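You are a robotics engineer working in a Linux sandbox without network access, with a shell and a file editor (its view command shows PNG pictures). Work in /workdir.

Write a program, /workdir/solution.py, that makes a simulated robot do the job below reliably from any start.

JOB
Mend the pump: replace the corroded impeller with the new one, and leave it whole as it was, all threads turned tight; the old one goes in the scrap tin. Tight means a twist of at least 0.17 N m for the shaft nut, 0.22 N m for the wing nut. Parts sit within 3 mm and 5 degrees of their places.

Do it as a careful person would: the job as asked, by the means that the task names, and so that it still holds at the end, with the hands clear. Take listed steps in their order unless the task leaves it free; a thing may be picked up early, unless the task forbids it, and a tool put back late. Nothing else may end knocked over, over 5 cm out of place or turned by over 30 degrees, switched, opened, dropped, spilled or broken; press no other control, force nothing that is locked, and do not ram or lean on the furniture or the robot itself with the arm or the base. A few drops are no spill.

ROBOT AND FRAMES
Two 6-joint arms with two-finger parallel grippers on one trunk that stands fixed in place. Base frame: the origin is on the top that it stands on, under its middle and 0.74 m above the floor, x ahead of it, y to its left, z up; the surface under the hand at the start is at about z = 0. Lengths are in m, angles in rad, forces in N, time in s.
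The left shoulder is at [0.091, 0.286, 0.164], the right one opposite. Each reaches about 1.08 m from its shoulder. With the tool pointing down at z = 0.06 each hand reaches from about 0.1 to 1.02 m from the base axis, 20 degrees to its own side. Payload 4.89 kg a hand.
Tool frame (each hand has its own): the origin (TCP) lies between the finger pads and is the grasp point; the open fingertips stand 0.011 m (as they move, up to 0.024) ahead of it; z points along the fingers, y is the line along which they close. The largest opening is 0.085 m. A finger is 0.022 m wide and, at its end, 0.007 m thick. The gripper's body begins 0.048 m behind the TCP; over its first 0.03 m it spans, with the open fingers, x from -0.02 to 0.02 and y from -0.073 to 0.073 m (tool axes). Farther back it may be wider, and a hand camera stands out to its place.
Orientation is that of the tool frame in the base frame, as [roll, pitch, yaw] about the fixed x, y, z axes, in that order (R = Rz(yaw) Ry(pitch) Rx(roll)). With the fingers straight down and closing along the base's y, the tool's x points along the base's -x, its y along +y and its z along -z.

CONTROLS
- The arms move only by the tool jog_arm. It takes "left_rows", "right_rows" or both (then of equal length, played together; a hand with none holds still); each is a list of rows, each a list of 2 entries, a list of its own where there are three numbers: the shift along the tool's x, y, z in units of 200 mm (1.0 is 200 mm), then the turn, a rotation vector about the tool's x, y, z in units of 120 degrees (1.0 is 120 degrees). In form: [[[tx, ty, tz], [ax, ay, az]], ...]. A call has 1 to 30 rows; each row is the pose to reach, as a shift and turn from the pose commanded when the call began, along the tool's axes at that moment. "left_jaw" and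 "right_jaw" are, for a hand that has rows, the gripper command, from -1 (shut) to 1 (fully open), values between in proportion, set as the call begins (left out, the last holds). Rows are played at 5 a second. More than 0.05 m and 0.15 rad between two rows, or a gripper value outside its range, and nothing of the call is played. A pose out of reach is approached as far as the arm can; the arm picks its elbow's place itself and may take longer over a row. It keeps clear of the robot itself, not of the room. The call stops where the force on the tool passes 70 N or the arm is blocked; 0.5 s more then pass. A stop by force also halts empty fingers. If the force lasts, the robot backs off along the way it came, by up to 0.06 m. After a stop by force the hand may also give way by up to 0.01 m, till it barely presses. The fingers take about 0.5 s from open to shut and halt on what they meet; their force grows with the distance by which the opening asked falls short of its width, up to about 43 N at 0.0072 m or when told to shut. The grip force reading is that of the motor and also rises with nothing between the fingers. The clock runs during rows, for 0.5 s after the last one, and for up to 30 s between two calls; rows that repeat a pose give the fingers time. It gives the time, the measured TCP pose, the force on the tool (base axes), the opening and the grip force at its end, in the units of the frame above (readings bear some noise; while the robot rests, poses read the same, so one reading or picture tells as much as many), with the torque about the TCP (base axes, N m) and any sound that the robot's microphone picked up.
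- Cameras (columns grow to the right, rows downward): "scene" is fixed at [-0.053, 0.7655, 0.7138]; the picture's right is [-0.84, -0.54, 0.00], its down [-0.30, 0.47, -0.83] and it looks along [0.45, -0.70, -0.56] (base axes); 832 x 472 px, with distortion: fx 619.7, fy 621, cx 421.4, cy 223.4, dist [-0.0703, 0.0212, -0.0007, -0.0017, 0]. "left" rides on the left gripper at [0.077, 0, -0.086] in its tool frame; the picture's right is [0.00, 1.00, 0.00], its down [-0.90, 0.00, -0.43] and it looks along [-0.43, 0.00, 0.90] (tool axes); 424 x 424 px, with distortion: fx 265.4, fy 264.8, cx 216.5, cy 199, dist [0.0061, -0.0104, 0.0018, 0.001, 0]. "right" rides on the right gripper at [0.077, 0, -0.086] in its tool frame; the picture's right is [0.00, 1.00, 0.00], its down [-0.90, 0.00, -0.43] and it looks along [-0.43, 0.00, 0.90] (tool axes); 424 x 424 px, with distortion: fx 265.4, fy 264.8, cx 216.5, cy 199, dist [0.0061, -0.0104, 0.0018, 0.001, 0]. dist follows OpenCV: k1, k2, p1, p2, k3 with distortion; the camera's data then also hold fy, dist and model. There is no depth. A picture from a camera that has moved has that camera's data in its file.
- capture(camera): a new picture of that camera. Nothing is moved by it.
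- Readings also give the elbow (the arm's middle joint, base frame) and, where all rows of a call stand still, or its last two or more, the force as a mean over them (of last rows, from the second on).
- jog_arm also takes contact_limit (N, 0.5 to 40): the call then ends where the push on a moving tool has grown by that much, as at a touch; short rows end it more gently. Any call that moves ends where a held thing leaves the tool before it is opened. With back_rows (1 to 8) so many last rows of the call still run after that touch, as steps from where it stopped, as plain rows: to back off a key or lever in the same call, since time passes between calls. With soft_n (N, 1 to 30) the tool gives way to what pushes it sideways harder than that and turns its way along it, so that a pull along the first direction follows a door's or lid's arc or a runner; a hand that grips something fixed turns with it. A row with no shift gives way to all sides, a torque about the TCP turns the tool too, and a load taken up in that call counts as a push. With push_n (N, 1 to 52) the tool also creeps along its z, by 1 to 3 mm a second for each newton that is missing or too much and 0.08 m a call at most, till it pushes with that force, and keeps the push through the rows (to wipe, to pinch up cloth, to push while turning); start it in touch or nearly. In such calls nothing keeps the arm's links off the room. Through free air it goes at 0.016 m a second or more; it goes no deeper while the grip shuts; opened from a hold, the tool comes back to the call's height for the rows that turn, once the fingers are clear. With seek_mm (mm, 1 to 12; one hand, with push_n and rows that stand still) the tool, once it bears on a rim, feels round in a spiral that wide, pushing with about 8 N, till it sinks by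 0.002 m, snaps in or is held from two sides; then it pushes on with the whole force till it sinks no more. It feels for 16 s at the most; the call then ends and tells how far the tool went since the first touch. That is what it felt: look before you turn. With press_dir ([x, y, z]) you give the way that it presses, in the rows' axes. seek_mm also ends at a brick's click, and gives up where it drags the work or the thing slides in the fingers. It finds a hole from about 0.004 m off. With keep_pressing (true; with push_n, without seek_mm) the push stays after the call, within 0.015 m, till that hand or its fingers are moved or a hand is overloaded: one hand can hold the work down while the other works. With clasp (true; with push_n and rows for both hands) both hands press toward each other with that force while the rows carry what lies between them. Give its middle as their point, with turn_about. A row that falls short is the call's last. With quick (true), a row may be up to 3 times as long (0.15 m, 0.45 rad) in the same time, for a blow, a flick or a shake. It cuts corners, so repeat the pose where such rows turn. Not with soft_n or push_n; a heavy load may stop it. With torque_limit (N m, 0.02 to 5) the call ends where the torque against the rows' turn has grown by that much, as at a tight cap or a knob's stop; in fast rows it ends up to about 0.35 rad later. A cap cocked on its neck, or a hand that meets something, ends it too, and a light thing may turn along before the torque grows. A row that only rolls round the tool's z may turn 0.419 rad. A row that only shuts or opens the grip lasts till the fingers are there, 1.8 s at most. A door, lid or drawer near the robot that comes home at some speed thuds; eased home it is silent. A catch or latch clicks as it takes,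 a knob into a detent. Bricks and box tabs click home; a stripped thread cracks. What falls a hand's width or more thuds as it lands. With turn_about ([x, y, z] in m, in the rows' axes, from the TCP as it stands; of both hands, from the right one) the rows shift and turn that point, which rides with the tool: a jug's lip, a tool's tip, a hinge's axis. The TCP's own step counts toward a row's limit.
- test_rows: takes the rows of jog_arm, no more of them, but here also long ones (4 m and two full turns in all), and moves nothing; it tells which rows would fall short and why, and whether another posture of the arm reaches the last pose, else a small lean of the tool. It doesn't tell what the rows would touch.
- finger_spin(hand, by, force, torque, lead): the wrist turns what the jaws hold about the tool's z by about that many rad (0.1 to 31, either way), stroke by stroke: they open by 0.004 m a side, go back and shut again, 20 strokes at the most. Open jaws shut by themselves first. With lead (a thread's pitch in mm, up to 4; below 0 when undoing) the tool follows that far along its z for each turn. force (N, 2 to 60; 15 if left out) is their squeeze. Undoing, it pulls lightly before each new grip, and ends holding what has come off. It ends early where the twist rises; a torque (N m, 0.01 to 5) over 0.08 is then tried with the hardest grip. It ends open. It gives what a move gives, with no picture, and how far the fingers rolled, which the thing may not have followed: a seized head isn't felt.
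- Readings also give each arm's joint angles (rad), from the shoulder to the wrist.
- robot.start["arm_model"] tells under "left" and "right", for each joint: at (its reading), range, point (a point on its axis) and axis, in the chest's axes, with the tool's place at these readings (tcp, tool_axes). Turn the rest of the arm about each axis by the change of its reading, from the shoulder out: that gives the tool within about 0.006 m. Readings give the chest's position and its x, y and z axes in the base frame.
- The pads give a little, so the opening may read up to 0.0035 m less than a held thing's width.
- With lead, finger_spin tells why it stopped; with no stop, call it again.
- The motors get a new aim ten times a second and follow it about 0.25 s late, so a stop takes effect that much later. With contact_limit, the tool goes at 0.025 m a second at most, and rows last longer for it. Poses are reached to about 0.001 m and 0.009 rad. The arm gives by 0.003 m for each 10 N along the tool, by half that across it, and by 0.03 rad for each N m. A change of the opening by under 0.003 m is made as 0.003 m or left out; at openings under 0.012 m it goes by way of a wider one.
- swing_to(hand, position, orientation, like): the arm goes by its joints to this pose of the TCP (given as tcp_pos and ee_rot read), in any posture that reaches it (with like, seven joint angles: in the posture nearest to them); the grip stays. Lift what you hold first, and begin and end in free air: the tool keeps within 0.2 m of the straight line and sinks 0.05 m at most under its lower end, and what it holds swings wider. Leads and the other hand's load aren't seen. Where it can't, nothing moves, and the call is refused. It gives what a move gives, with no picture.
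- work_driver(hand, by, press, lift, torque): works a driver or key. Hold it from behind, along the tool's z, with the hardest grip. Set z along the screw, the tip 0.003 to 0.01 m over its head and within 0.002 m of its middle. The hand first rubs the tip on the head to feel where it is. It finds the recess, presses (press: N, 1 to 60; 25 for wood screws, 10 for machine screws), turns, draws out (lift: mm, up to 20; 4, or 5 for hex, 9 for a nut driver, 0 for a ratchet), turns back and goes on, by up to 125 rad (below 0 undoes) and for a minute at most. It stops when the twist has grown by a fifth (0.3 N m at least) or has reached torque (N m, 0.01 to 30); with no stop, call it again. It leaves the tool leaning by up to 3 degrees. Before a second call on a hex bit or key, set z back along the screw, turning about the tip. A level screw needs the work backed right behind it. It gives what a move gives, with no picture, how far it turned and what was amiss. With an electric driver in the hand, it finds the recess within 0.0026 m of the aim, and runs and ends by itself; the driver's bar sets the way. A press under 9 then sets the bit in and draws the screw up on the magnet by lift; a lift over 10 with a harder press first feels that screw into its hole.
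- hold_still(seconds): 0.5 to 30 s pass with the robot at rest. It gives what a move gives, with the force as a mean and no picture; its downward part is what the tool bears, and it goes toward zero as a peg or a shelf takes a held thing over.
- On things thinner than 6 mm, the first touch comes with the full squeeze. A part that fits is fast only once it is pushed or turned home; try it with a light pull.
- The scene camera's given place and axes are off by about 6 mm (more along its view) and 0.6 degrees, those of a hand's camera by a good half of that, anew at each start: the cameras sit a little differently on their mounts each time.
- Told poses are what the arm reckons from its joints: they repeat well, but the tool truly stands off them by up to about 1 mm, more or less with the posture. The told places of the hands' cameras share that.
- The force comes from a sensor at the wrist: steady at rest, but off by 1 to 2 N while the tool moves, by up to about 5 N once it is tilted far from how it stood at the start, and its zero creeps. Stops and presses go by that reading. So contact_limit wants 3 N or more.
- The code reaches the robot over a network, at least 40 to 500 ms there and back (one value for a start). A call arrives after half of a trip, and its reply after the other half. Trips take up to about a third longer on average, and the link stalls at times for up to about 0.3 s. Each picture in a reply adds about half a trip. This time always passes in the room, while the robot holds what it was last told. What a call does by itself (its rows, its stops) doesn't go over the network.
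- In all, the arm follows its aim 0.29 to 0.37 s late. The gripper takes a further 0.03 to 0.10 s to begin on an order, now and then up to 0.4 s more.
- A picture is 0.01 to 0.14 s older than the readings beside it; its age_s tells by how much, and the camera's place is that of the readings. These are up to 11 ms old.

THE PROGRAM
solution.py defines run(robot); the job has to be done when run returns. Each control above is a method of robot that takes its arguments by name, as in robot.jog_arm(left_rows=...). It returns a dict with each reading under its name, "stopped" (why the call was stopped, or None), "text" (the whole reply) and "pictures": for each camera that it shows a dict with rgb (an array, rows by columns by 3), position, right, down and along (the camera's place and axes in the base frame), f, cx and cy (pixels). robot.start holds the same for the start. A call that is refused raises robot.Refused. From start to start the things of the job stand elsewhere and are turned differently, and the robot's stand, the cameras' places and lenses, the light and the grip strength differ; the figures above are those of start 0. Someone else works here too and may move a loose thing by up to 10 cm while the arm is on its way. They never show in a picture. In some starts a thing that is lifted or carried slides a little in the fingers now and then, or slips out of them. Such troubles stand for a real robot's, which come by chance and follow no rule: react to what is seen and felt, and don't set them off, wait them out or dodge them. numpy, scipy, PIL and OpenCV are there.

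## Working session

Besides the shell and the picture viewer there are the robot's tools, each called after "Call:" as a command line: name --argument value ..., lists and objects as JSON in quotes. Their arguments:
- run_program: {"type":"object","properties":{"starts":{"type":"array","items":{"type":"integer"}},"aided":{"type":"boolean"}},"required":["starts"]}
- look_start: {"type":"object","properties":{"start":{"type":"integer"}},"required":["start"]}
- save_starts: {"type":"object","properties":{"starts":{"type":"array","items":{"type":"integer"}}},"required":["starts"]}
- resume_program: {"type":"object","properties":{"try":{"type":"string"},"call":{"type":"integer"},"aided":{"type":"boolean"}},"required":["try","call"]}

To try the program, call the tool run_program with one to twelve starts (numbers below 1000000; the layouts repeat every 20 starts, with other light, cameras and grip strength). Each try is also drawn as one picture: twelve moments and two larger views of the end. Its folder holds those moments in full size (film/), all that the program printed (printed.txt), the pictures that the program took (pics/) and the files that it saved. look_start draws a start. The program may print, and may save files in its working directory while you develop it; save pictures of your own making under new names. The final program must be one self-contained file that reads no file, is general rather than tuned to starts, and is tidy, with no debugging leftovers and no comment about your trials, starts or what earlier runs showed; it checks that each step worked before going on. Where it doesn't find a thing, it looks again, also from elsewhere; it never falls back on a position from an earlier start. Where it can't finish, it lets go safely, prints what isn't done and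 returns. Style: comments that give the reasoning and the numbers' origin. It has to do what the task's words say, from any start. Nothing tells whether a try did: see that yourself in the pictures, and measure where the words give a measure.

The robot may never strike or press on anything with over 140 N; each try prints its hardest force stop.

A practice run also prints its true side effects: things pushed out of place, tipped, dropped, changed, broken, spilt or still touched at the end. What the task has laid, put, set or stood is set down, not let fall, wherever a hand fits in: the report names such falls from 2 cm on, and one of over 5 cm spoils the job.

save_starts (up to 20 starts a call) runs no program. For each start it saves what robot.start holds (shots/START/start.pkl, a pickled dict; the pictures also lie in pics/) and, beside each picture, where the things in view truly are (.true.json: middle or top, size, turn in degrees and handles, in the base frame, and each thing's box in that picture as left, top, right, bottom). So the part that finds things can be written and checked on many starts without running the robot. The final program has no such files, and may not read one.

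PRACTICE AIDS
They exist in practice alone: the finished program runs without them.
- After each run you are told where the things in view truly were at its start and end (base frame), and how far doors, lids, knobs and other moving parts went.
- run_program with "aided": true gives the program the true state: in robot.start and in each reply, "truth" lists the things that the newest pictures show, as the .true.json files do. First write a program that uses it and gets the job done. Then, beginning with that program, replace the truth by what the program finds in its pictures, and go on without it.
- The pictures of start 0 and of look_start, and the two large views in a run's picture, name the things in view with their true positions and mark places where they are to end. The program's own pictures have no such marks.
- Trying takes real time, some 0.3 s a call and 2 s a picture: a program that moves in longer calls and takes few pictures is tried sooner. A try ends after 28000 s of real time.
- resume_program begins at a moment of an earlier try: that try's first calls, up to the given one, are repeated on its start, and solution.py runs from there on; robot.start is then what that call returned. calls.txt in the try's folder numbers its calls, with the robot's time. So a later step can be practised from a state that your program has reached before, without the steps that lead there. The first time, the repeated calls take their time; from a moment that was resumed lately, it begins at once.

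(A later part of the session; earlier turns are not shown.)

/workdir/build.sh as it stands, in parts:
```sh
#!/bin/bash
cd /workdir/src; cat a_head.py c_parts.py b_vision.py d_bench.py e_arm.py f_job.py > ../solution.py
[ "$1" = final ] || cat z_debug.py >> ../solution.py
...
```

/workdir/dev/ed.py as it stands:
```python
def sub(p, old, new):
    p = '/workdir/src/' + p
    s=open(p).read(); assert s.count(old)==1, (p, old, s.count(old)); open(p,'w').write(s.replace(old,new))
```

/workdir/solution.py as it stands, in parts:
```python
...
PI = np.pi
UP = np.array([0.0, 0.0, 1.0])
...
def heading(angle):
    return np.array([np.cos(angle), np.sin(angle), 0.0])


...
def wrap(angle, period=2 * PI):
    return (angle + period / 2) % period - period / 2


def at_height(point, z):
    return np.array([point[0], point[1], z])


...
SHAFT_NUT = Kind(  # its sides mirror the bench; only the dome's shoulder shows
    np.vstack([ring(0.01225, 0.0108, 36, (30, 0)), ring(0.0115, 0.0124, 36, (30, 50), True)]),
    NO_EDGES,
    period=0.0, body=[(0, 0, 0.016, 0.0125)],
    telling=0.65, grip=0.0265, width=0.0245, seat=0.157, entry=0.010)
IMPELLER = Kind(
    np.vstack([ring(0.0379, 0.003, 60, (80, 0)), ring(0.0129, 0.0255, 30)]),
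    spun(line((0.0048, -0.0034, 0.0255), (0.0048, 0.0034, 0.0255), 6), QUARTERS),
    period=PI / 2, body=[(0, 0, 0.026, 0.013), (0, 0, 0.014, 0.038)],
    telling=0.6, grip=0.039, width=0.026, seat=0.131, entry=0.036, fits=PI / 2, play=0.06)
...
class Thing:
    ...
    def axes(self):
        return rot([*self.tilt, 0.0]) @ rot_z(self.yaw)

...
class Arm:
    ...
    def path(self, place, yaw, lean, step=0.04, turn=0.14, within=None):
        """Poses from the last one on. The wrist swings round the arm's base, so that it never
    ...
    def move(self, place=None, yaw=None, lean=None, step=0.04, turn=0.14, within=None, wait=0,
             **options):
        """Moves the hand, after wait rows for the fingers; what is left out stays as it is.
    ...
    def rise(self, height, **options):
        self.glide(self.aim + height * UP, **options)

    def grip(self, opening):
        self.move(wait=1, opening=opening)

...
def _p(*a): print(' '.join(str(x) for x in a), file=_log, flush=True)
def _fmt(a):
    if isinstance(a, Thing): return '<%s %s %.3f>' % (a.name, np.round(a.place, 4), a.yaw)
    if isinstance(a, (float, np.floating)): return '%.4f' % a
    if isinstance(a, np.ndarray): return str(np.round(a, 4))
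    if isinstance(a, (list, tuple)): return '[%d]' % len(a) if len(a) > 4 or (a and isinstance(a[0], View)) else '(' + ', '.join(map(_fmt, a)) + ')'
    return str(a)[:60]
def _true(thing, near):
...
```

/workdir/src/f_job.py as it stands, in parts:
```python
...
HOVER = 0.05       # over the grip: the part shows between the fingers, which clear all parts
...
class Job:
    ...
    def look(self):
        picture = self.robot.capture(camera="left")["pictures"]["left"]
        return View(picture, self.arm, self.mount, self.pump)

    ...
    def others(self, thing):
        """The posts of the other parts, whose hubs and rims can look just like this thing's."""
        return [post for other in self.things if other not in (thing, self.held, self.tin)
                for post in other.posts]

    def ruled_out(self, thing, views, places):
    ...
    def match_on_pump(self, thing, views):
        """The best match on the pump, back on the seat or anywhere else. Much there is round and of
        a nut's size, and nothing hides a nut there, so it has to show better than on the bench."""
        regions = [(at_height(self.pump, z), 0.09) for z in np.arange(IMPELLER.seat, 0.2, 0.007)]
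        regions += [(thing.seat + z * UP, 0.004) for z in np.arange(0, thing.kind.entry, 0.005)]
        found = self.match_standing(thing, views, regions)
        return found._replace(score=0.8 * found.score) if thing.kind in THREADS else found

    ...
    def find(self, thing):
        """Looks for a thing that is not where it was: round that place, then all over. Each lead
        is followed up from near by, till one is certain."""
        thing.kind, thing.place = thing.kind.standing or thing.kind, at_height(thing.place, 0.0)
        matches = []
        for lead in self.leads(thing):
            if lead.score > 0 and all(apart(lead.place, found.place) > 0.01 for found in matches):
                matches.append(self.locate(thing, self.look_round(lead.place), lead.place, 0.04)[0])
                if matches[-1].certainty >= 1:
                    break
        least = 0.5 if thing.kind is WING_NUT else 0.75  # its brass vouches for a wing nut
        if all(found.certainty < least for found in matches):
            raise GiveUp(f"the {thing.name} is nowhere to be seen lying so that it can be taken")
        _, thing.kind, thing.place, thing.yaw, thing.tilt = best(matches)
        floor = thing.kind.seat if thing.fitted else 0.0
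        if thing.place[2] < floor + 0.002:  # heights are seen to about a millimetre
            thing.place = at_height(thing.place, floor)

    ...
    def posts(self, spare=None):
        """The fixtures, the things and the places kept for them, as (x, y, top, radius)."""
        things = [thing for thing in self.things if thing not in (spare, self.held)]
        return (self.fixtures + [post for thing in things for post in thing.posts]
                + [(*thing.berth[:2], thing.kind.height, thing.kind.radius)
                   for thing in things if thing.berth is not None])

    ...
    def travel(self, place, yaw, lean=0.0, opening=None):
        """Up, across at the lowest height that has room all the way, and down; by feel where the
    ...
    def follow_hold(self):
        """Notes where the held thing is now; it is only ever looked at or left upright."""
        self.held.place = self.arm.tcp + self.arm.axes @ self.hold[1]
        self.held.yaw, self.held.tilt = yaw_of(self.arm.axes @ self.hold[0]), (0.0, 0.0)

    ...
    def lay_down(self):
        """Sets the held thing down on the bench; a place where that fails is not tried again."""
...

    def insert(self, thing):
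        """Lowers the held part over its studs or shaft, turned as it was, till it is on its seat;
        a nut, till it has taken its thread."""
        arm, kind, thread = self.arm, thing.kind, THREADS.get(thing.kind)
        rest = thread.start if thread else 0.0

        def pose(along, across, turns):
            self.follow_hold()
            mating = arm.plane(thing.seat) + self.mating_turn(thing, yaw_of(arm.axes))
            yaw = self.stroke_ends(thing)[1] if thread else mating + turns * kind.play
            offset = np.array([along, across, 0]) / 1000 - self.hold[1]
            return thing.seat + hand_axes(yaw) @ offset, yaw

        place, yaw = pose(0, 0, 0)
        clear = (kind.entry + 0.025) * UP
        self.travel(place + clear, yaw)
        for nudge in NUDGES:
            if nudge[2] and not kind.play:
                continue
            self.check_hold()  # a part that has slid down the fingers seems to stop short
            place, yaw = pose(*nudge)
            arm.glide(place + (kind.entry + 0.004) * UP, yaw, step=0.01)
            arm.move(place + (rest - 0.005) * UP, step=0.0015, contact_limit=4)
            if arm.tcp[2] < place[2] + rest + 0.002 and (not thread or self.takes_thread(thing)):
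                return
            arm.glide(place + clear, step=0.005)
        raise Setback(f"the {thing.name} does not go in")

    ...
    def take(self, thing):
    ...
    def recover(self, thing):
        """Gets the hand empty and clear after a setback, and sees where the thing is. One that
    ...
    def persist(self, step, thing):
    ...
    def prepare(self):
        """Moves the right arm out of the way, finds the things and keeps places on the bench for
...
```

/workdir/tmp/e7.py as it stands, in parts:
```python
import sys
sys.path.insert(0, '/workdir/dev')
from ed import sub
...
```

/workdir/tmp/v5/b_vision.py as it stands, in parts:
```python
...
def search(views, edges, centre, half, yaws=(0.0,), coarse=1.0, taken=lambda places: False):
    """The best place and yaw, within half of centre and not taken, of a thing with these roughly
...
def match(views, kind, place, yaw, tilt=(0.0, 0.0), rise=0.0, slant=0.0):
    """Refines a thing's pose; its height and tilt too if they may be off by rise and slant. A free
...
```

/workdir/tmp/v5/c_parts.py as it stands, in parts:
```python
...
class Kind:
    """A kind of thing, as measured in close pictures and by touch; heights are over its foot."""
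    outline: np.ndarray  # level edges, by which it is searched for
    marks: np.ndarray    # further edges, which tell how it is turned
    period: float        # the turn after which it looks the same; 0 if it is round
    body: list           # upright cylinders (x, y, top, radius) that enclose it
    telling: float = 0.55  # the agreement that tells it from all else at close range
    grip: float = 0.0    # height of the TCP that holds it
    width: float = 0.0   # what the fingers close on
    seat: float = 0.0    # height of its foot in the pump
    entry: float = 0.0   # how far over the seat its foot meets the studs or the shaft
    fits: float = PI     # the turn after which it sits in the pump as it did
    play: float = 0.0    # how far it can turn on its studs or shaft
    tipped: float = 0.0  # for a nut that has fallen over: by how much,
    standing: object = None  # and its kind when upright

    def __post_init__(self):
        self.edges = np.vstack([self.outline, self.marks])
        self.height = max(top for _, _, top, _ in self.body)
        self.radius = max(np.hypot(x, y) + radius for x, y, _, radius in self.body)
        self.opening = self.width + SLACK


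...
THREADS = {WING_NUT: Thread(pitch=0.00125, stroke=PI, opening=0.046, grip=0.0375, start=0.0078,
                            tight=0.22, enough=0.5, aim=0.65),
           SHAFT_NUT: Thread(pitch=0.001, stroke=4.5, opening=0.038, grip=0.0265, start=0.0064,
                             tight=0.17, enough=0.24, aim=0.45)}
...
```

```bash
cd /workdir && mkdir -p tmp/v6 && cp src/*.py tmp/v6/ && cat > tmp/e8.py <<'EOF'
import sys
sys.path.insert(0, '/workdir/dev')
from ed import sub
sub('f_job.py', '''        regions = [(at_height(self.pump, z), 0.09) for z in np.arange(IMPELLER.seat, 0.2, 0.007)]
        regions += [(thing.seat + z * UP, 0.004) for z in np.arange(0, thing.kind.entry, 0.005)]
''', '''        regions = [(thing.seat + z * UP, 0.004) for z in np.arange(0, thing.kind.entry, 0.005)]
        if thing.kind is not SHAFT_NUT:  # beside its shaft, that one is felt for
            regions += [(self.pump + z * UP, 0.09) for z in np.arange(IMPELLER.seat, 0.2, 0.007)]
''')
sub('f_job.py', '''                if matches[-1].certainty >= 1:
                    break
        least =''', '''                if matches[-1].certainty >= 1:
                    break
        else:
            if thing.kind is SHAFT_NUT and self.fish_out(thing):
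                self.find(thing)
                return
        least =''')
sub('f_job.py', '''    def insert(self, thing):
''', '''    def fish_out(self, nut):
        """Feels round the impeller's hub for a nut that may have fallen onto the vanes, at any
        angle, and lays it on the bench. Returns whether it was there. On this circle the fingers
        just pass between hub and housing, and they end 2 mm over the vanes."""
        arm, plane = self.arm, self.arm.plane(self.pump)
        for bearing in plane + np.arange(-PI / 2, 1.6 * PI, 0.3):
            place = self.pump + 0.025 * heading(bearing) + 0.171 * UP
            self.travel(place + HOVER * UP, plane + wrap(bearing - plane, PI), opening=0.04)
            arm.move(place, step=0.004, contact_limit=4)
            if arm.tcp[2] < place[2] + 0.004:  # else a finger has come down on the nut
                arm.grip(0.0)
            arm.rise(HOVER, step=0.005, contact_limit=15)
            if 0.012 < arm.opening < 0.032:
                self.held, self.hold = nut, (arm.axes.T, nut.kind.grip * UP)
                self.lay_down()
                return True
        return False

    def insert(self, thing):
''')
EOF
python tmp/e8.py && cat > dev/x_house.py <<'EOF'

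# ---- experiment: drop the shaft nut over the open housing; the program has to fetch it
def mend(job):
    parts, old, new = job.prepare(); arm = job.arm; nut = parts[5]
    for part in parts[:5]: job.persist(job.take_off, part)
    rng = np.random.default_rng(int(job.arm.eye[0] * 1e7) + int(job.pump[0] * 1e6))
    def again(nut): job.take(nut); job.lay_down()
    def drop(nut):
        job.take(nut)
        spot = job.pump + rng.uniform(0.006, 0.04) * heading(rng.uniform(-PI, PI)) + rng.uniform(0.215, 0.25) * UP
        job.travel(spot, arm.plane(spot) + rng.uniform(-1.5, 1.5)); _p('DROP', nut.name, 'from', np.round(arm.tcp, 3), 'rel', np.round(arm.tcp - job.pump, 3)[:2])
        arm.grip(0.05); job.follow_hold(); job.held = None; arm.rise(HOVER); job.look()
        _p('LANDED', np.round(_true(nut, nut.place)[0] - job.pump, 3) if _true(nut, nut.place)[1] else None, _true(nut, nut.place)[1])
    for k in range(3):
        if k == 1:
            job.persist(job.throw_out, old); new.seat, new.seat_yaw = old.seat, old.seat_yaw; job.persist(job.put_on, new)
        job.persist(drop, nut)
        try: job.recover(nut)
        except Setback as e: _p('CYCLE setback', e); job.persist(lambda nut: job.recover(nut), nut)
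        if nut.fitted or nut.place[2] > 0.1: job.persist(again, nut)
        _p('CYCLE done', _fmt(nut), _true(nut, nut.place)[1])
    job.persist(job.put_on, nut); job.persist(job.tighten, nut)
Job.mend = mend
EOF
./build.sh && cat dev/x_house.py >> solution.py && python -m py_compile solution.py && awk 'length > 100 {print FILENAME": "FNR}' src/[a-f]*.py; grep -n "def find" -A 26 src/f_job.py
```

```text
1618 ../solution.py
194:    def find(self, thing):
195-        """Looks for a thing that is not where it was: round that place, then all over. Each lead
196-        is followed up from near by, till one is certain."""
197-        thing.kind, thing.place = thing.kind.standing or thing.kind, at_height(thing.place, 0.0)
198-        matches = []
199-        for lead in self.leads(thing):
200-            if lead.score > 0 and all(apart(lead.place, found.place) > 0.01 for found in matches):
201-                matches.append(self.locate(thing, self.look_round(lead.place), lead.place, 0.04)[0])
202-                if matches[-1].certainty >= 1:
203-                    break
204-        else:
205-            if thing.kind is SHAFT_NUT and self.fish_out(thing):
206-                self.find(thing)
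207-                return
208-        least = 0.5 if thing.kind is WING_NUT else 0.75  # its brass vouches for a wing nut
209-        if all(found.certainty < least for found in matches):
210-            raise GiveUp(f"the {thing.name} is nowhere to be seen lying so that it can be taken")
211-        _, thing.kind, thing.place, thing.yaw, thing.tilt = best(matches)
212-        floor = thing.kind.seat if thing.fitted else 0.0
213-        if thing.place[2] < floor + 0.002:  # heights are seen to about a millimetre
214-            thing.place = at_height(thing.place, floor)
215-
216-    def take_stock(self):
217-        """Finds the pump, the tin and the new impeller, and maps the bench."""
218-        survey, trouble = [], None
219-        for turn in (0.0, 0.3, 0.6):
220-            survey += self.survey(turn)
```

```bash
cd /workdir && cat dev/refind.py; grep -h -B1 "FOUND <shaft nut" runs/02[2-5]_*/log.txt | grep -E "LOCATE" | awk '{print}' | grep -E " 0\.0(1[5-9]|2[0-9]|3[0-9])\]" | cut -c1-170 | head; grep -c "LOCATE" runs/023_*/log.txt
```

```text
# refind.py RUN FIRST LAST : runs the present locate on the pictures of a run's searches
import sys, re; sys.path.insert(0, '/workdir/dev')
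from prep import *
from types import SimpleNamespace
def view(run, n, job):
    d = pickle.load(open('/workdir/runs/%s/%03d.pkl' % (run, n), 'rb')); pic = d['pic']; pic['rgb'] = cv2.imdecode(pic['rgb'], 1)
    return View(pic, SimpleNamespace(**d['arm']), d['mount'], job.pump)
def refind(run, first, last):
    job, parts, old, new = prepared(run); by = {t.name: t for t in job.things}; caps = []; n = 0; out = []
    vec = lambda s: np.array(s.split(), float)
    for l in open('/workdir/runs/%s/log.txt' % run):
        m = re.match(r'#(\d+) t=\S+ (capture)?', l)
        if m: n = int(m[1]); caps += [n] * bool(m[2])
        if n > last: break
        m = re.match(r'SEE (.*?) True .*? \[(.*?)\] (\S+)', l) or re.match(r'FOUND <(.*?) \[(.*?)\] (\S+)>', l)
        if m and m[1] in by: by[m[1]].place, by[m[1]].yaw = vec(m[2]), float(m[3])
        m = re.match(r'> find <(.*?) \[', l)
        if m: thing = by[m[1]]; half = 0.16
        m = re.match(r'> look_round \[(.*?)\]', l)
        if m: centre, count = vec(m[1]), 3
        if l.startswith('> survey'): centre, count, half = SURVEY_MIDDLE, 9, SURVEY_HALF
        if l.startswith('LOCATE'):
            if n >= first:
                r = job.locate(thing, [view(run, c, job) for c in caps[-count:]], centre, half)
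                out.append('%s #%d %s h%.2f: %s' % (run[4:], n, thing.name, half, ' | '.join('%.2f t%.0f %s' % (m.certainty, np.degrees(m.kind.tipped), m.place) for m in r)))
            half = 0.04
    return '\n'.join(out)
if __name__ == '__main__':
    from multiprocessing import Pool
    a = sys.argv[1:]
    with Pool(2) as p: print('\n\n'.join(p.starmap(refind, [(a[k], int(a[k + 1]), int(a[k + 2])) for k in range(0, len(a), 3)])))
LOCATE 0.68 t0 [0.35  0.073 0.024] -1.56 | 0.11 t180 [ 0.365  0.04  -0.001] -1.56 | 0.04 t90 [ 0.38   0.101 -0.001] -1.72
LOCATE 0.70 t0 [0.351 0.073 0.024] -1.56 | 0.10 t180 [0.347 0.046 0.003] -1.56 | 0.05 t90 [ 0.38   0.098 -0.001] -1.74
LOCATE 0.25 t0 [ 0.107 -0.117  0.018] -1.24 | 0.12 t90 [ 0.102 -0.124  0.   ] -1.06 | 0.14 t180 [ 0.101 -0.125 -0.003] -1.24
LOCATE 0.26 t0 [ 0.107 -0.117  0.019] -1.24 | 0.08 t90 [ 0.097 -0.121 -0.   ] -1.25 | 0.06 t180 [ 0.099 -0.123 -0.006] -1.24
LOCATE 0.26 t0 [ 0.107 -0.117  0.018] -1.24 | 0.07 t90 [ 0.097 -0.119 -0.001] -1.24 | 0.05 t180 [ 0.099 -0.122 -0.006] -1.24
LOCATE 0.25 t0 [ 0.107 -0.117  0.019] -1.24 | 0.13 t180 [ 0.115 -0.112 -0.001] -1.24 | 0.09 t90 [ 0.098 -0.12  -0.004] -1.23
LOCATE 0.28 t0 [ 0.107 -0.117  0.019] -1.24 | 0.15 t180 [ 0.117 -0.112 -0.   ] -1.24 | 0.09 t90 [ 0.099 -0.122 -0.004] -1.24
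LOCATE 0.70 t0 [0.301 0.107 0.024] 0.93 | 0.13 t180 [0.339 0.06  0.001] 0.93 | 0.09 t90 [0.281 0.028 0.001] 1.53
LOCATE 0.31 t0 [ 0.23  -0.245  0.019] 0.93 | 0.14 t90 [ 0.222 -0.246  0.001] 1.76 | 0.11 t180 [ 0.224 -0.251 -0.007] 0.93
LOCATE 0.32 t0 [ 0.23  -0.245  0.019] 0.94 | 0.12 t90 [ 0.222 -0.244 -0.001] 1.77 | 0.14 t180 [ 0.226 -0.249 -0.   ] 0.94
runs/023_start21/log.txt:16
runs/023_start22/log.txt:36
runs/023_start23/log.txt:22
runs/023_start25/log.txt:40
runs/023_start28/log.txt:71
runs/023_start30/log.txt:124
runs/023_start31/log.txt:34
runs/023_start32/log.txt:23
runs/023_start33/log.txt:42
runs/023_start36/log.txt:20
runs/023_start38/log.txt:145
runs/023_start39/log.txt:53
```

```bash
cd /workdir && cat > tmp/e9.py <<'EOF'
import sys
sys.path.insert(0, '/workdir/dev')
from ed import sub
sub('f_job.py', '''        """The posts of the other parts, whose hubs and rims can look just like this thing's."""
        return [post for other in self.things if other not in (thing, self.held, self.tin)
                for post in other.posts]
''', '''        """The posts of the other parts, whose hubs and rims can look just like this thing's. No nut
        comes to rest on a hub, so for a nut the hubs reach higher."""
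        parts = [other for other in self.things if other not in (thing, self.held, self.tin)]
        hubs = [part.posts[0] + [0, 0, 0.03, 0] for part in parts if thing.kind in THREADS]
        return hubs + [post for part in parts for post in part.posts]
''')
sub('c_parts.py', '''# upright cylinders (x, y, top, radius) that enclose it''', '''# upright cylinders (x, y, top, radius) that enclose it, the hub first''')
EOF
python tmp/e9.py && ./build.sh && cat dev/x_house.py >> solution.py && python -m py_compile solution.py && awk 'length > 100 {print FILENAME": "FNR}' src/[a-f]*.py
```

```text
1620 ../solution.py
```

Call:
run_program --starts '[0,1,2,3,5,7,8,10,11,12,17,19]' --aided true

```text
start 0: the program ran to its end; ended at 1863 s after 995 calls; force stops 0; side effects: none; picture: runs/026_start0/film.png
truly, at the start (base frame, m): new impeller middle [0.264, -0.03, 0.013], turned 110.0 degrees; pump cover middle [0.304, 0.15, 0.181], turned -90.0 degrees; wing nut middle [0.364, 0.15, 0.174], turned -90.0 degrees; wing nut middle [0.253, 0.214, 0.174], turned -90.0 degrees; wing nut middle [0.253, 0.086, 0.174], turned -90.0 degrees; scrap tin top [0.28, -0.195, 0.004], turned -90.0 degrees; leaflet middle [0.531, -0.176, 0.133], turned -106.0 degrees
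truly, at the end (base frame, m): new impeller middle [0.29, 0.15, 0.144], turned -7.0 degrees; diffuser plate middle [0.341, 0.319, 0.014], turned -120.0 degrees; pump cover middle [0.505, 0.189, 0.026], turned -90.0 degrees; shaft nut middle [0.29, 0.15, 0.165], turned -128.0 degrees; wing nut middle [0.49, 0.4, 0.011], turned 66.0 degrees; wing nut middle [0.41, 0.51, 0.011], turned 71.0 degrees; wing nut middle [0.62, 0.35, 0.011], turned 50.0 degrees; corroded impeller middle [0.28, -0.196, 0.017], turned -97.0 degrees; scrap tin top [0.28, -0.195, 0.004], turned -90.0 degrees
The pump is mended.
t 1863.2 calls 995

start 1: the program ran to its end; ended at 2081 s after 998 calls; force stops 0; side effects: none; picture: runs/026_start1/film.png
truly, at the start (base frame, m): new impeller middle [0.191, -0.122, 0.013], turned 19.0 degrees; pump cover middle [0.254, 0.05, 0.181], turned -90.0 degrees; wing nut middle [0.314, 0.05, 0.174], turned -90.0 degrees; wing nut middle [0.203, 0.114, 0.174], turned -90.0 degrees; wing nut middle [0.203, -0.014, 0.174], turned -90.0 degrees; scrap tin top [0.23, -0.295, 0.004], turned -90.0 degrees; leaflet middle [0.452, -0.285, 0.133], turned -79.0 degrees
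truly, at the end (base frame, m): new impeller middle [0.24, 0.05, 0.144], turned -90.0 degrees; diffuser plate middle [0.41, 0.049, 0.014], turned 180.0 degrees; pump cover middle [0.315, 0.25, 0.026], turned -90.0 degrees; shaft nut middle [0.24, 0.05, 0.165], turned 133.0 degrees; corroded impeller middle [0.23, -0.294, 0.017], turned -82.0 degrees; scrap tin top [0.23, -0.295, 0.004], turned -90.0 degrees
The pump is mended.
t 2081.2 calls 998

start 2: the program ran to its end; ended at 1664 s after 833 calls; force stops 0; side effects: none; picture: runs/026_start2/film.png
truly, at the start (base frame, m): new impeller middle [0.203, 0.095, 0.013], turned 154.0 degrees; diffuser plate middle [0.34, 0.1, 0.162], turned -90.0 degrees; pump cover middle [0.354, 0.1, 0.181], turned -90.0 degrees; shaft nut middle [0.34, 0.1, 0.165], turned -90.0 degrees; wing nut middle [0.414, 0.1, 0.174], turned -90.0 degrees; wing nut middle [0.303, 0.164, 0.174], turned -90.0 degrees; wing nut middle [0.303, 0.036, 0.174], turned -90.0 degrees; scrap tin top [0.227, -0.069, 0.004], turned -75.0 degrees; leaflet middle [0.59, -0.11, 0.133], turned -89.0 degrees
truly, at the end (base frame, m): new impeller middle [0.34, 0.1, 0.144], turned 173.0 degrees; diffuser plate middle [0.5, 0.199, 0.014], turned -90.0 degrees; pump cover middle [0.354, 0.299, 0.026], turned -90.0 degrees; shaft nut middle [0.34, 0.1, 0.165], turned -78.0 degrees; wing nut middle [0.37, -0.22, 0.011], turned 64.0 degrees; corroded impeller middle [0.226, -0.068, 0.017], turned -126.0 degrees; scrap tin top [0.227, -0.069, 0.004], turned -75.0 degrees; scrap tin middle [0.227, -0.069, 0.015], turned -75.0 degrees; leaflet middle [0.59, -0.11, 0.133], turned -89.0 degrees
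The pump is mended.
t 1664.1 calls 833

start 3: the program ran to its end; ended at 2084 s after 1039 calls; force stops 0; side effects: none; picture: runs/026_start3/film.png
truly, at the start (base frame, m): new impeller middle [0.137, -0.023, 0.013], turned 155.0 degrees; diffuser plate middle [0.29, 0.15, 0.162], turned -90.0 degrees; pump cover middle [0.304, 0.15, 0.181], turned -90.0 degrees; shaft nut middle [0.29, 0.15, 0.165], turned -90.0 degrees; wing nut middle [0.364, 0.15, 0.174], turned -90.0 degrees; wing nut middle [0.253, 0.214, 0.174], turned -90.0 degrees; wing nut middle [0.253, 0.086, 0.174], turned -90.0 degrees; scrap tin top [0.28, -0.195, 0.004], turned -90.0 degrees; leaflet middle [0.586, -0.143, 0.133], turned -95.0 degrees
truly, at the end (base frame, m): new impeller middle [0.29, 0.15, 0.144], turned -91.0 degrees; diffuser plate middle [0.361, 0.32, 0.014], turned -105.0 degrees; pump cover middle [0.505, 0.189, 0.026], turned -90.0 degrees; shaft nut middle [0.29, 0.15, 0.165], turned 154.0 degrees; wing nut middle [0.39, -0.04, 0.011], turned 71.0 degrees; wing nut middle [0.41, 0.5, 0.011], turned 49.0 degrees; corroded impeller middle [0.279, -0.196, 0.017], turned -87.0 degrees; scrap tin top [0.28, -0.195, 0.004], turned -90.0 degrees
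The pump is mended.
t 2083.9 calls 1039

start 5: the program ran to its end; ended at 2182 s after 959 calls; force stops 0; side effects: none; picture: runs/026_start5/film.png
truly, at the start (base frame, m): new impeller middle [0.203, 0.252, 0.013], turned -41.0 degrees; pump cover middle [0.254, 0.1, 0.181], turned -90.0 degrees; wing nut middle [0.314, 0.1, 0.174], turned -90.0 degrees; wing nut middle [0.203, 0.164, 0.174], turned -90.0 degrees; wing nut middle [0.203, 0.036, 0.174], turned -90.0 degrees; scrap tin top [0.289, -0.088, 0.004], turned -35.0 degrees; leaflet middle [0.504, -0.194, 0.133], turned -87.0 degrees; scrap tin middle [0.289, -0.088, 0.015], turned -35.0 degrees
truly, at the end (base frame, m): new impeller middle [0.24, 0.1, 0.144], turned -92.0 degrees; diffuser plate middle [0.32, 0.27, 0.014], turned -90.0 degrees; pump cover middle [0.454, 0.15, 0.026], turned -90.0 degrees; shaft nut middle [0.24, 0.1, 0.165], turned -161.0 degrees; wing nut middle [0.46, 0.36, 0.011], turned 59.0 degrees; wing nut middle [0.57, 0.3, 0.011], turned 42.0 degrees; corroded impeller middle [0.288, -0.089, 0.017], turned 26.0 degrees; scrap tin top [0.289, -0.088, 0.004], turned -35.0 degrees; scrap tin middle [0.289, -0.088, 0.015], turned -35.0 degrees
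The pump is mended.
t 2181.5 calls 959

start 7: the program ran to its end; ended at 2261 s after 1269 calls; force stops 0; side effects: none; picture: runs/026_start7/film.png
truly, at the start (base frame, m): new impeller middle [0.34, 0.016, 0.013], turned 142.0 degrees; diffuser plate middle [0.29, 0.15, 0.162], turned -90.0 degrees; pump cover middle [0.304, 0.15, 0.181], turned -90.0 degrees; shaft nut middle [0.29, 0.15, 0.165], turned -90.0 degrees; wing nut middle [0.364, 0.15, 0.174], turned -90.0 degrees; wing nut middle [0.253, 0.214, 0.174], turned -90.0 degrees; wing nut middle [0.253, 0.086, 0.174], turned -90.0 degrees; scrap tin top [0.225, -0.144, 0.004], turned -83.0 degrees; leaflet middle [0.545, -0.054, 0.133], turned -79.0 degrees
truly, at the end (base frame, m): new impeller middle [0.29, 0.15, 0.144], turned -6.0 degrees; diffuser plate middle [0.5, 0.239, 0.014], turned -120.0 degrees; pump cover middle [0.394, 0.349, 0.026], turned -90.0 degrees; shaft nut middle [0.29, 0.15, 0.165], turned -72.0 degrees; wing nut middle [0.42, 0.549, 0.011], turned 71.0 degrees; corroded impeller middle [0.224, -0.143, 0.017], turned -97.0 degrees; scrap tin top [0.225, -0.144, 0.004], turned -83.0 degrees; leaflet middle [0.545, -0.054, 0.133], turned -79.0 degrees
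The pump is mended.
t 2261.2 calls 1269

start 8: the program ran to its end; ended at 2557 s after 1239 calls; force stops 0; side effects: none; picture: runs/026_start8/film.png
truly, at the start (base frame, m): new impeller middle [0.301, -0.103, 0.013], turned -66.0 degrees; diffuser plate middle [0.29, 0.1, 0.162], turned -90.0 degrees; pump cover middle [0.304, 0.1, 0.181], turned -90.0 degrees; shaft nut middle [0.29, 0.1, 0.165], turned -90.0 degrees; wing nut middle [0.364, 0.1, 0.174], turned -90.0 degrees; wing nut middle [0.253, 0.164, 0.174], turned -90.0 degrees; wing nut middle [0.253, 0.036, 0.174], turned -90.0 degrees; scrap tin top [0.151, -0.061, 0.004], turned 97.0 degrees; leaflet middle [0.565, -0.03, 0.133], turned -74.0 degrees
truly, at the end (base frame, m): new impeller middle [0.29, 0.1, 0.144], turned -97.0 degrees; diffuser plate middle [0.231, -0.2, 0.014], turned -90.0 degrees; pump cover middle [0.425, 0.29, 0.026], turned -90.0 degrees; shaft nut middle [0.29, 0.1, 0.165], turned 6.0 degrees; wing nut middle [0.42, 0.501, 0.011], turned 60.0 degrees; corroded impeller middle [0.151, -0.06, 0.017], turned -141.0 degrees; scrap tin top [0.151, -0.061, 0.004], turned 97.0 degrees; leaflet middle [0.565, -0.03, 0.133], turned -74.0 degrees; scrap tin middle [0.151, -0.061, 0.015], turned 97.0 degrees
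The pump is mended.
t 2557.0 calls 1239

start 10: the program ran to its end; ended at 1469 s after 684 calls; force stops 0; side effects: none; picture: runs/026_start10/film.png
truly, at the start (base frame, m): new impeller middle [0.358, 0.048, 0.013], turned 129.0 degrees; diffuser plate middle [0.24, 0.15, 0.162], turned -90.0 degrees; pump cover middle [0.254, 0.15, 0.181], turned -90.0 degrees; shaft nut middle [0.24, 0.15, 0.165], turned -90.0 degrees; wing nut middle [0.314, 0.15, 0.174], turned -90.0 degrees; wing nut middle [0.203, 0.214, 0.174], turned -90.0 degrees; wing nut middle [0.203, 0.086, 0.174], turned -90.0 degrees; scrap tin top [0.212, -0.011, 0.004], turned -14.0 degrees; leaflet middle [0.542, -0.071, 0.133], turned -85.0 degrees
truly, at the end (base frame, m): new impeller middle [0.328, 0.301, 0.013], turned -95.0 degrees; diffuser plate middle [0.349, -0.069, 0.014], turned -90.0 degrees; pump cover middle [0.451, 0.252, 0.026], turned -89.0 degrees; wing nut middle [0.42, 0.461, 0.011], turned 64.0 degrees; wing nut middle [0.241, -0.21, 0.011], turned 100.0 degrees; wing nut middle [0.55, 0.422, 0.011], turned 54.0 degrees; corroded impeller middle [0.216, -0.008, 0.017], turned -1.0 degrees; scrap tin top [0.212, -0.011, 0.004], turned -14.0 degrees
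Stopped: the new impeller has slid in the fingers. Not done: finding the things.
t 1468.7 calls 684

start 11: the program ran to its end; ended at 1991 s after 1080 calls; force stops 0; side effects: none; picture: runs/026_start11/film.png
truly, at the start (base frame, m): new impeller middle [0.019, 0.112, 0.013], turned -23.0 degrees; diffuser plate middle [0.24, 0.2, 0.162], turned -90.0 degrees; pump cover middle [0.254, 0.2, 0.181], turned -90.0 degrees; shaft nut middle [0.24, 0.2, 0.165], turned -90.0 degrees; wing nut middle [0.314, 0.2, 0.174], turned -90.0 degrees; wing nut middle [0.203, 0.264, 0.174], turned -90.0 degrees; wing nut middle [0.203, 0.136, 0.174], turned -90.0 degrees; scrap tin top [0.226, -0.023, 0.004], turned 179.0 degrees; leaflet middle [0.475, 0.076, 0.133], turned -93.0 degrees; scrap tin middle [0.226, -0.023, 0.015], turned 179.0 degrees
truly, at the end (base frame, m): new impeller middle [0.019, 0.112, 0.013], turned -23.0 degrees; diffuser plate middle [0.349, 0.37, 0.014], turned -90.0 degrees; pump cover middle [0.255, -0.211, 0.026], turned -93.0 degrees; shaft nut middle [0.225, 0.174, 0.147], turned 112.0 degrees; corroded impeller middle [0.24, 0.2, 0.144], turned -90.0 degrees; scrap tin top [0.226, -0.023, 0.004], turned 179.0 degrees; leaflet middle [0.475, 0.076, 0.133], turned -93.0 degrees; scrap tin middle [0.226, -0.023, 0.015], turned 179.0 degrees
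Stopped: the hand met something on its way. Not done: finding the things.
t 1991.2 calls 1080

start 12: the program ran to its end; ended at 2190 s after 1066 calls; force stops 0; side effects: none; picture: runs/026_start12/film.png
truly, at the start (base frame, m): new impeller middle [0.146, -0.009, 0.013], turned 173.0 degrees; pump cover middle [0.204, 0.15, 0.181], turned -90.0 degrees; wing nut middle [0.264, 0.15, 0.174], turned -90.0 degrees; wing nut middle [0.153, 0.214, 0.174], turned -90.0 degrees; wing nut middle [0.153, 0.086, 0.174], turned -90.0 degrees; scrap tin top [0.18, -0.195, 0.004], turned -90.0 degrees; leaflet middle [0.447, -0.17, 0.133], turned -79.0 degrees
truly, at the end (base frame, m): new impeller middle [0.19, 0.15, 0.144], turned 83.0 degrees; diffuser plate middle [0.251, -0.061, 0.014], turned -75.0 degrees; pump cover middle [0.405, 0.19, 0.026], turned -89.0 degrees; shaft nut middle [0.19, 0.15, 0.165], turned -5.0 degrees; wing nut middle [0.331, 0.311, 0.011], turned 113.0 degrees; corroded impeller middle [0.18, -0.195, 0.017], turned -97.0 degrees; scrap tin top [0.18, -0.195, 0.004], turned -90.0 degrees
The pump is mended.
t 2190.0 calls 1066

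start 17: the program ran to its end; ended at 2056 s after 1052 calls; force stops 0; side effects: none; picture: runs/026_start17/film.png
truly, at the start (base frame, m): new impeller middle [0.207, -0.032, 0.013], turned -124.0 degrees; diffuser plate middle [0.29, 0.15, 0.162], turned -90.0 degrees; pump cover middle [0.304, 0.15, 0.181], turned -90.0 degrees; shaft nut middle [0.29, 0.15, 0.165], turned -90.0 degrees; wing nut middle [0.364, 0.15, 0.174], turned -90.0 degrees; wing nut middle [0.253, 0.214, 0.174], turned -90.0 degrees; wing nut middle [0.253, 0.086, 0.174], turned -90.0 degrees; scrap tin top [0.28, -0.195, 0.004], turned -90.0 degrees; leaflet middle [0.56, -0.046, 0.133], turned -82.0 degrees
truly, at the end (base frame, m): new impeller middle [0.29, 0.15, 0.144], turned -97.0 degrees; diffuser plate middle [0.47, 0.24, 0.014], turned -120.0 degrees; pump cover middle [0.365, 0.35, 0.026], turned -90.0 degrees; shaft nut middle [0.29, 0.15, 0.165], turned 16.0 degrees; wing nut middle [0.619, 0.29, 0.011], turned -11.0 degrees; corroded impeller middle [0.28, -0.194, 0.017], turned -86.0 degrees; scrap tin top [0.28, -0.195, 0.004], turned -90.0 degrees; leaflet middle [0.56, -0.046, 0.133], turned -82.0 degrees
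The pump is mended.
t 2056.2 calls 1052

start 19: the program ran to its end; ended at 1794 s after 968 calls; force stops 0; side effects: none; picture: runs/026_start19/film.png
truly, at the start (base frame, m): new impeller middle [0.126, -0.012, 0.013], turned 150.0 degrees; pump cover middle [0.204, 0.15, 0.181], turned -90.0 degrees; wing nut middle [0.264, 0.15, 0.174], turned -90.0 degrees; wing nut middle [0.153, 0.086, 0.174], turned -90.0 degrees; leaflet middle [0.463, -0.124, 0.133], turned -82.0 degrees
truly, at the end (base frame, m): new impeller middle [0.19, 0.15, 0.144], turned 0.0 degrees; diffuser plate middle [0.26, -0.03, 0.014], turned -60.0 degrees; pump cover middle [0.415, 0.2, 0.026], turned -90.0 degrees; shaft nut middle [0.19, 0.15, 0.165], turned 97.0 degrees; wing nut middle [0.33, 0.31, 0.011], turned -64.0 degrees; corroded impeller middle [0.18, -0.194, 0.017], turned -126.0 degrees; scrap tin top [0.18, -0.195, 0.004], turned -90.0 degrees
The pump is mended.
t 1793.6 calls 968
```

```bash
cd /workdir; python - <<'EOF'
import re, glob, numpy as np
for f in sorted(glob.glob('/workdir/runs/026_start*/log.txt')):
    print(f.split('/')[-2]); out=''
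    for l in open(f):
        if l.startswith('LANDED'):
            m=re.match(r"LANDED \[(.*?)\] .*'centre': \[(.*?)\].*'tilt': (\d+)", l)
            if m:
                p=np.array(m[1].split(),float); out+='\n   r%.3f z%s t%s:'%(np.hypot(*p[:2]), m[2].split(',')[2], m[3])
            else: out+='\n   hidden:'
        elif l.startswith('> fish_out'): out+=' FISH'
        elif l.startswith('!!'): out+=' !'+re.sub(r'.*?: ','',l.strip(),1)[:32]+';'
        elif l.startswith('FOUND'):
            m=re.search(r'FOUND <(\w).*?(\d\.\d*) *\] .*fitted (\w).*tipped (\d+)(?: err \[(.*?)\])?',l)
            out+=' F%s(z%s%s t%s e%.0f)'%(m[1],m[2][:5],' fit' if m[3]=='T' else '',m[4],np.linalg.norm(np.array(m[5].split(),float)) if m[5] else -1)
        elif l.startswith('CYCLE done'): out+=' OK'
    print(out[1:][:1500])
EOF
```

```text
026_start0
   r0.025 z 0.151 t142: FISH Fs(z0. t90 e3) Fs(z0. t90 e3) OK Fs(z0. t180 e0) Fs(z0. t90 e4) Fs(z0. t0 e0)
   r0.030 z 0.147 t30: FISH Fs(z0. t0 e1) Fs(z0. t0 e1) OK
   r0.025 z 0.149 t174: FISH Fs(z0. t90 e4) Fs(z0. t90 e4) OK !the shaft nut has fallen over; Fs(z0. t180 e0) !the shaft nut has fallen over; Fs(z0. t90 e5) !the shaft nut has fallen over; Fs(z0. t0 e0) !the shaft nut has slid in the fi;
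026_start1
   r0.031 z 0.149 t140: FISH Fs(z0. t90 e6) Fs(z0. t90 e6) OK Fs(z0. t0 e0)
   r0.034 z 0.149 t131: FISH Fs(z0. t180 e1) Fs(z0. t180 e1) OK Fs(z0. t90 e5) Fs(z0. t0 e1)
   r0.029 z 0.148 t154: FISH Fs(z0. t180 e1) Fs(z0. t180 e1) OK !the shaft nut has fallen over; Fs(z0. t180 e0) !the shaft nut has fallen over; Fs(z0. t90 e4) !the shaft nut has fallen over; Fs(z0. t0 e1)
026_start10
!a pose is out of reach;
   r0.033 z 0.147 t79: FISH !stopped in row 7 (left hand): th; FISH Fs(z0.006 t90 e10) Fs(z0.006 t90 e10) OK !the new impeller has slid in the; !the new impeller has slid in the; !the new impeller has slid in the; !the new impeller has slid in the; !the new impeller has slid in the; !the new impeller has slid in the; !the new impeller has slid in the; !the new impeller has slid in the; !the new impeller has slid in the; !the new impeller has slid in the; !the new impeller has slid in the;
026_start11
!stopped in row 13 (left hand): t; Fc(z0. t0 e0)
   r0.031 z 0.147 t27: FISH !the hand met something on its wa; FISH !stopped in row 5 (left hand): th; FISH !stopped in row 5 (left hand): th; FISH !the hand met something on its wa; FISH !the hand met something on its wa; FISH !the hand met something on its wa; FISH !stopped in row 5 (left hand): th; FISH !the hand met something on its wa; FISH !the hand met something on its wa; FISH !the hand met something on its wa; FISH !the hand met something on its wa; !the hand met something on its wa;
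026_start12
   r0.027 z 0.149 t174: FISH Fs(z0. t90 e5) Fs(z0. t90 e5) OK Fs(z0. t180 e0) Fs(z0. t90 e6) Fs(z0. t0 e0)
   r0.034 z 0.15 t126: FISH Fs(z0. t180 e0) Fs(z0. t180 e0) OK Fs(z0. t90 e3) Fs(z0. t0 e0)
   r0.033 z 0.149 t132: FISH Fs(z0. t180 e0) Fs(z0. t180 e0) OK !the shaft nut has fallen over; Fs(z0. t90 e6) !the shaft nut has fallen over; Fs(z0. t0 e1)
026_start17
!stopped in row 10 (left hand): t; Fw(z0. t0 e0)
   r0.031 z 0.144 t156: FISH Fs(z0. t180 e1) Fs(z0. t180 e1) OK Fs(z0. t180 e1) Fs(z0. t90 e5) Fs(z0. t0 e1)
   r0.027 z 0.148 t176: FISH Fs(z0. t180 e1) Fs(z0. t180 e1) OK Fs(z0. t90 e3) Fs(z0. t0 e1)
   r0.032 z 0.149 t135: FISH Fs(z0. t90 e6) Fs(z0. t90 e6) OK !the shaft nut has fallen over; Fs(z0. t180 e1) !the shaft nut has fallen over; Fs(z0. t90 e4) !the shaft nut has fallen over; Fs(z0. t0 e1)
026_start19
   r0.032 z 0.146 t90: FISH Fs(z0. t90 e5) Fs(z0. t90 e5) OK !the new impeller has slid in the; Fs(z0. t0 e0)
   r0.031 z 0.148 t158: FISH !stopped in row 6 (left hand): th; Fs(z0. t180 e0) OK Fs(z0. t180 e0) Fs(z0. t90 e5) Fs(z0. t0 e0) !stopped in row 11 (left hand): t; Fs(z0. t0 e0)
   r0.025 z 0.149 t0: FISH Fs(z0. t0 e1) Fs(z0. t0 e1) OK
026_start2
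   r0.031 z 0.148 t88: FISH Fs(z0. t90 e5) Fs(z0. t90 e5) OK Fs(z0. t180 e1) Fs(z0. t90 e6) Fs(z0. t0 e0)
   r0.029 z 0.149 t0: FISH Fs(z0. t0 e0) Fs(z0. t0 e0) OK
   r0.029 z 0.148 t152: FISH Fs(z0. t180 e1) Fs(z0. t180 e1) OK !the shaft nut has fallen over; Fs(z0. t90 e4) !the shaft nut has fallen over; Fs(z0. t0 e2)
026_start3
   r0.030 z 0.145 t163: FISH !stopped in row 4 (left hand): th; FISH Fs(z0. t180 e1) Fs(z0. t180 e1) OK Fs(z0. t90 e4) Fs(z0. t0 e1)
   r0.030 z 0.149 t139: FISH Fs(z0. t180 e1) Fs(z0. t180 e1) OK Fs(z0. t90 e4) Fs(z0. t0 e1)
   r0.030 z 0.149 t0: FISH Fs(z0. t0 e0) Fs(z0. t0 e0) OK
026_start5
   r0.030 z 0.148 t43: FISH Fs(z0. t0 e0) Fs(z0. t0 e0) OK !the new impeller is not held squ;
   r0.031 z 0.148 t143: FISH !the shaft nut found no level pla; !the shaft nut found no level pla; !the shaft nut found no level pla; !the shaft nut found no level pla; !stopped in row 14 (left hand): t; Fs(z0. t180 e1) Fs(z0. t180 e0) OK Fs(z0. t90 e6) Fs(z0.005 t0 e5) !stopped in row 6 (left hand): th; Fs(z0. t0 e1)
   r0.029 z 0.149 t0: FISH Fs(z0. t0 e2) Fs(z0. t0 e2) OK
026_start7
   r0.030 z 0.145 t148: FISH !stopped in row 3 (left hand): th; FISH !stopped in row 3 (left hand): th; FISH !stopped in row 3 (left hand): th; FISH Fs(z0. t180 e2) Fs(z0. t180 e2) Fs(z0. t180 e2) OK !the new impeller is not held squ; Fs(z0. t90 e4) Fs(z0. t0 e2)
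   r0.033 z 0.15 t135: FISH Fs(z0. t180 e1) Fs(z0. t180 e1) OK Fs(z0. t90 e7) Fs(z0. t0 e1)
   r0.028 z 0.148 t178: FISH Fs(z0. t180 e1) Fs(z0. t180 e1) OK !the shaft nut has fallen over; Fs(z0. t180 e1) Fs(z0. t90 e5) !the shaft nut has fallen over; Fs(z0. t90 e5) !the shaft nut has fallen over; Fs(z0. t0 e1)
026_start8
   r0.028 z 0.148 t138: FISH Fs(z0. t90 e4) Fs(z0. t90 e4) OK Fs(z0. t0 e1)
   r0.031 z 0.148 t138: FISH Fs(z0. t90 e6) Fs(z0. t90 e6) OK Fs(z0. t0 e1)
   r0.030 z 0.147 t28: FISH !the hand met something on its wa; FISH !the hand met something on its wa; FISH !stopped in row 8 (left hand): th; FISH Fs(z0. t0 e0) Fs(z0. t0 e0) Fs(z0. t0 e0) OK<stdin>:11: DeprecationWarning: 'count' is passed as positional argument
```

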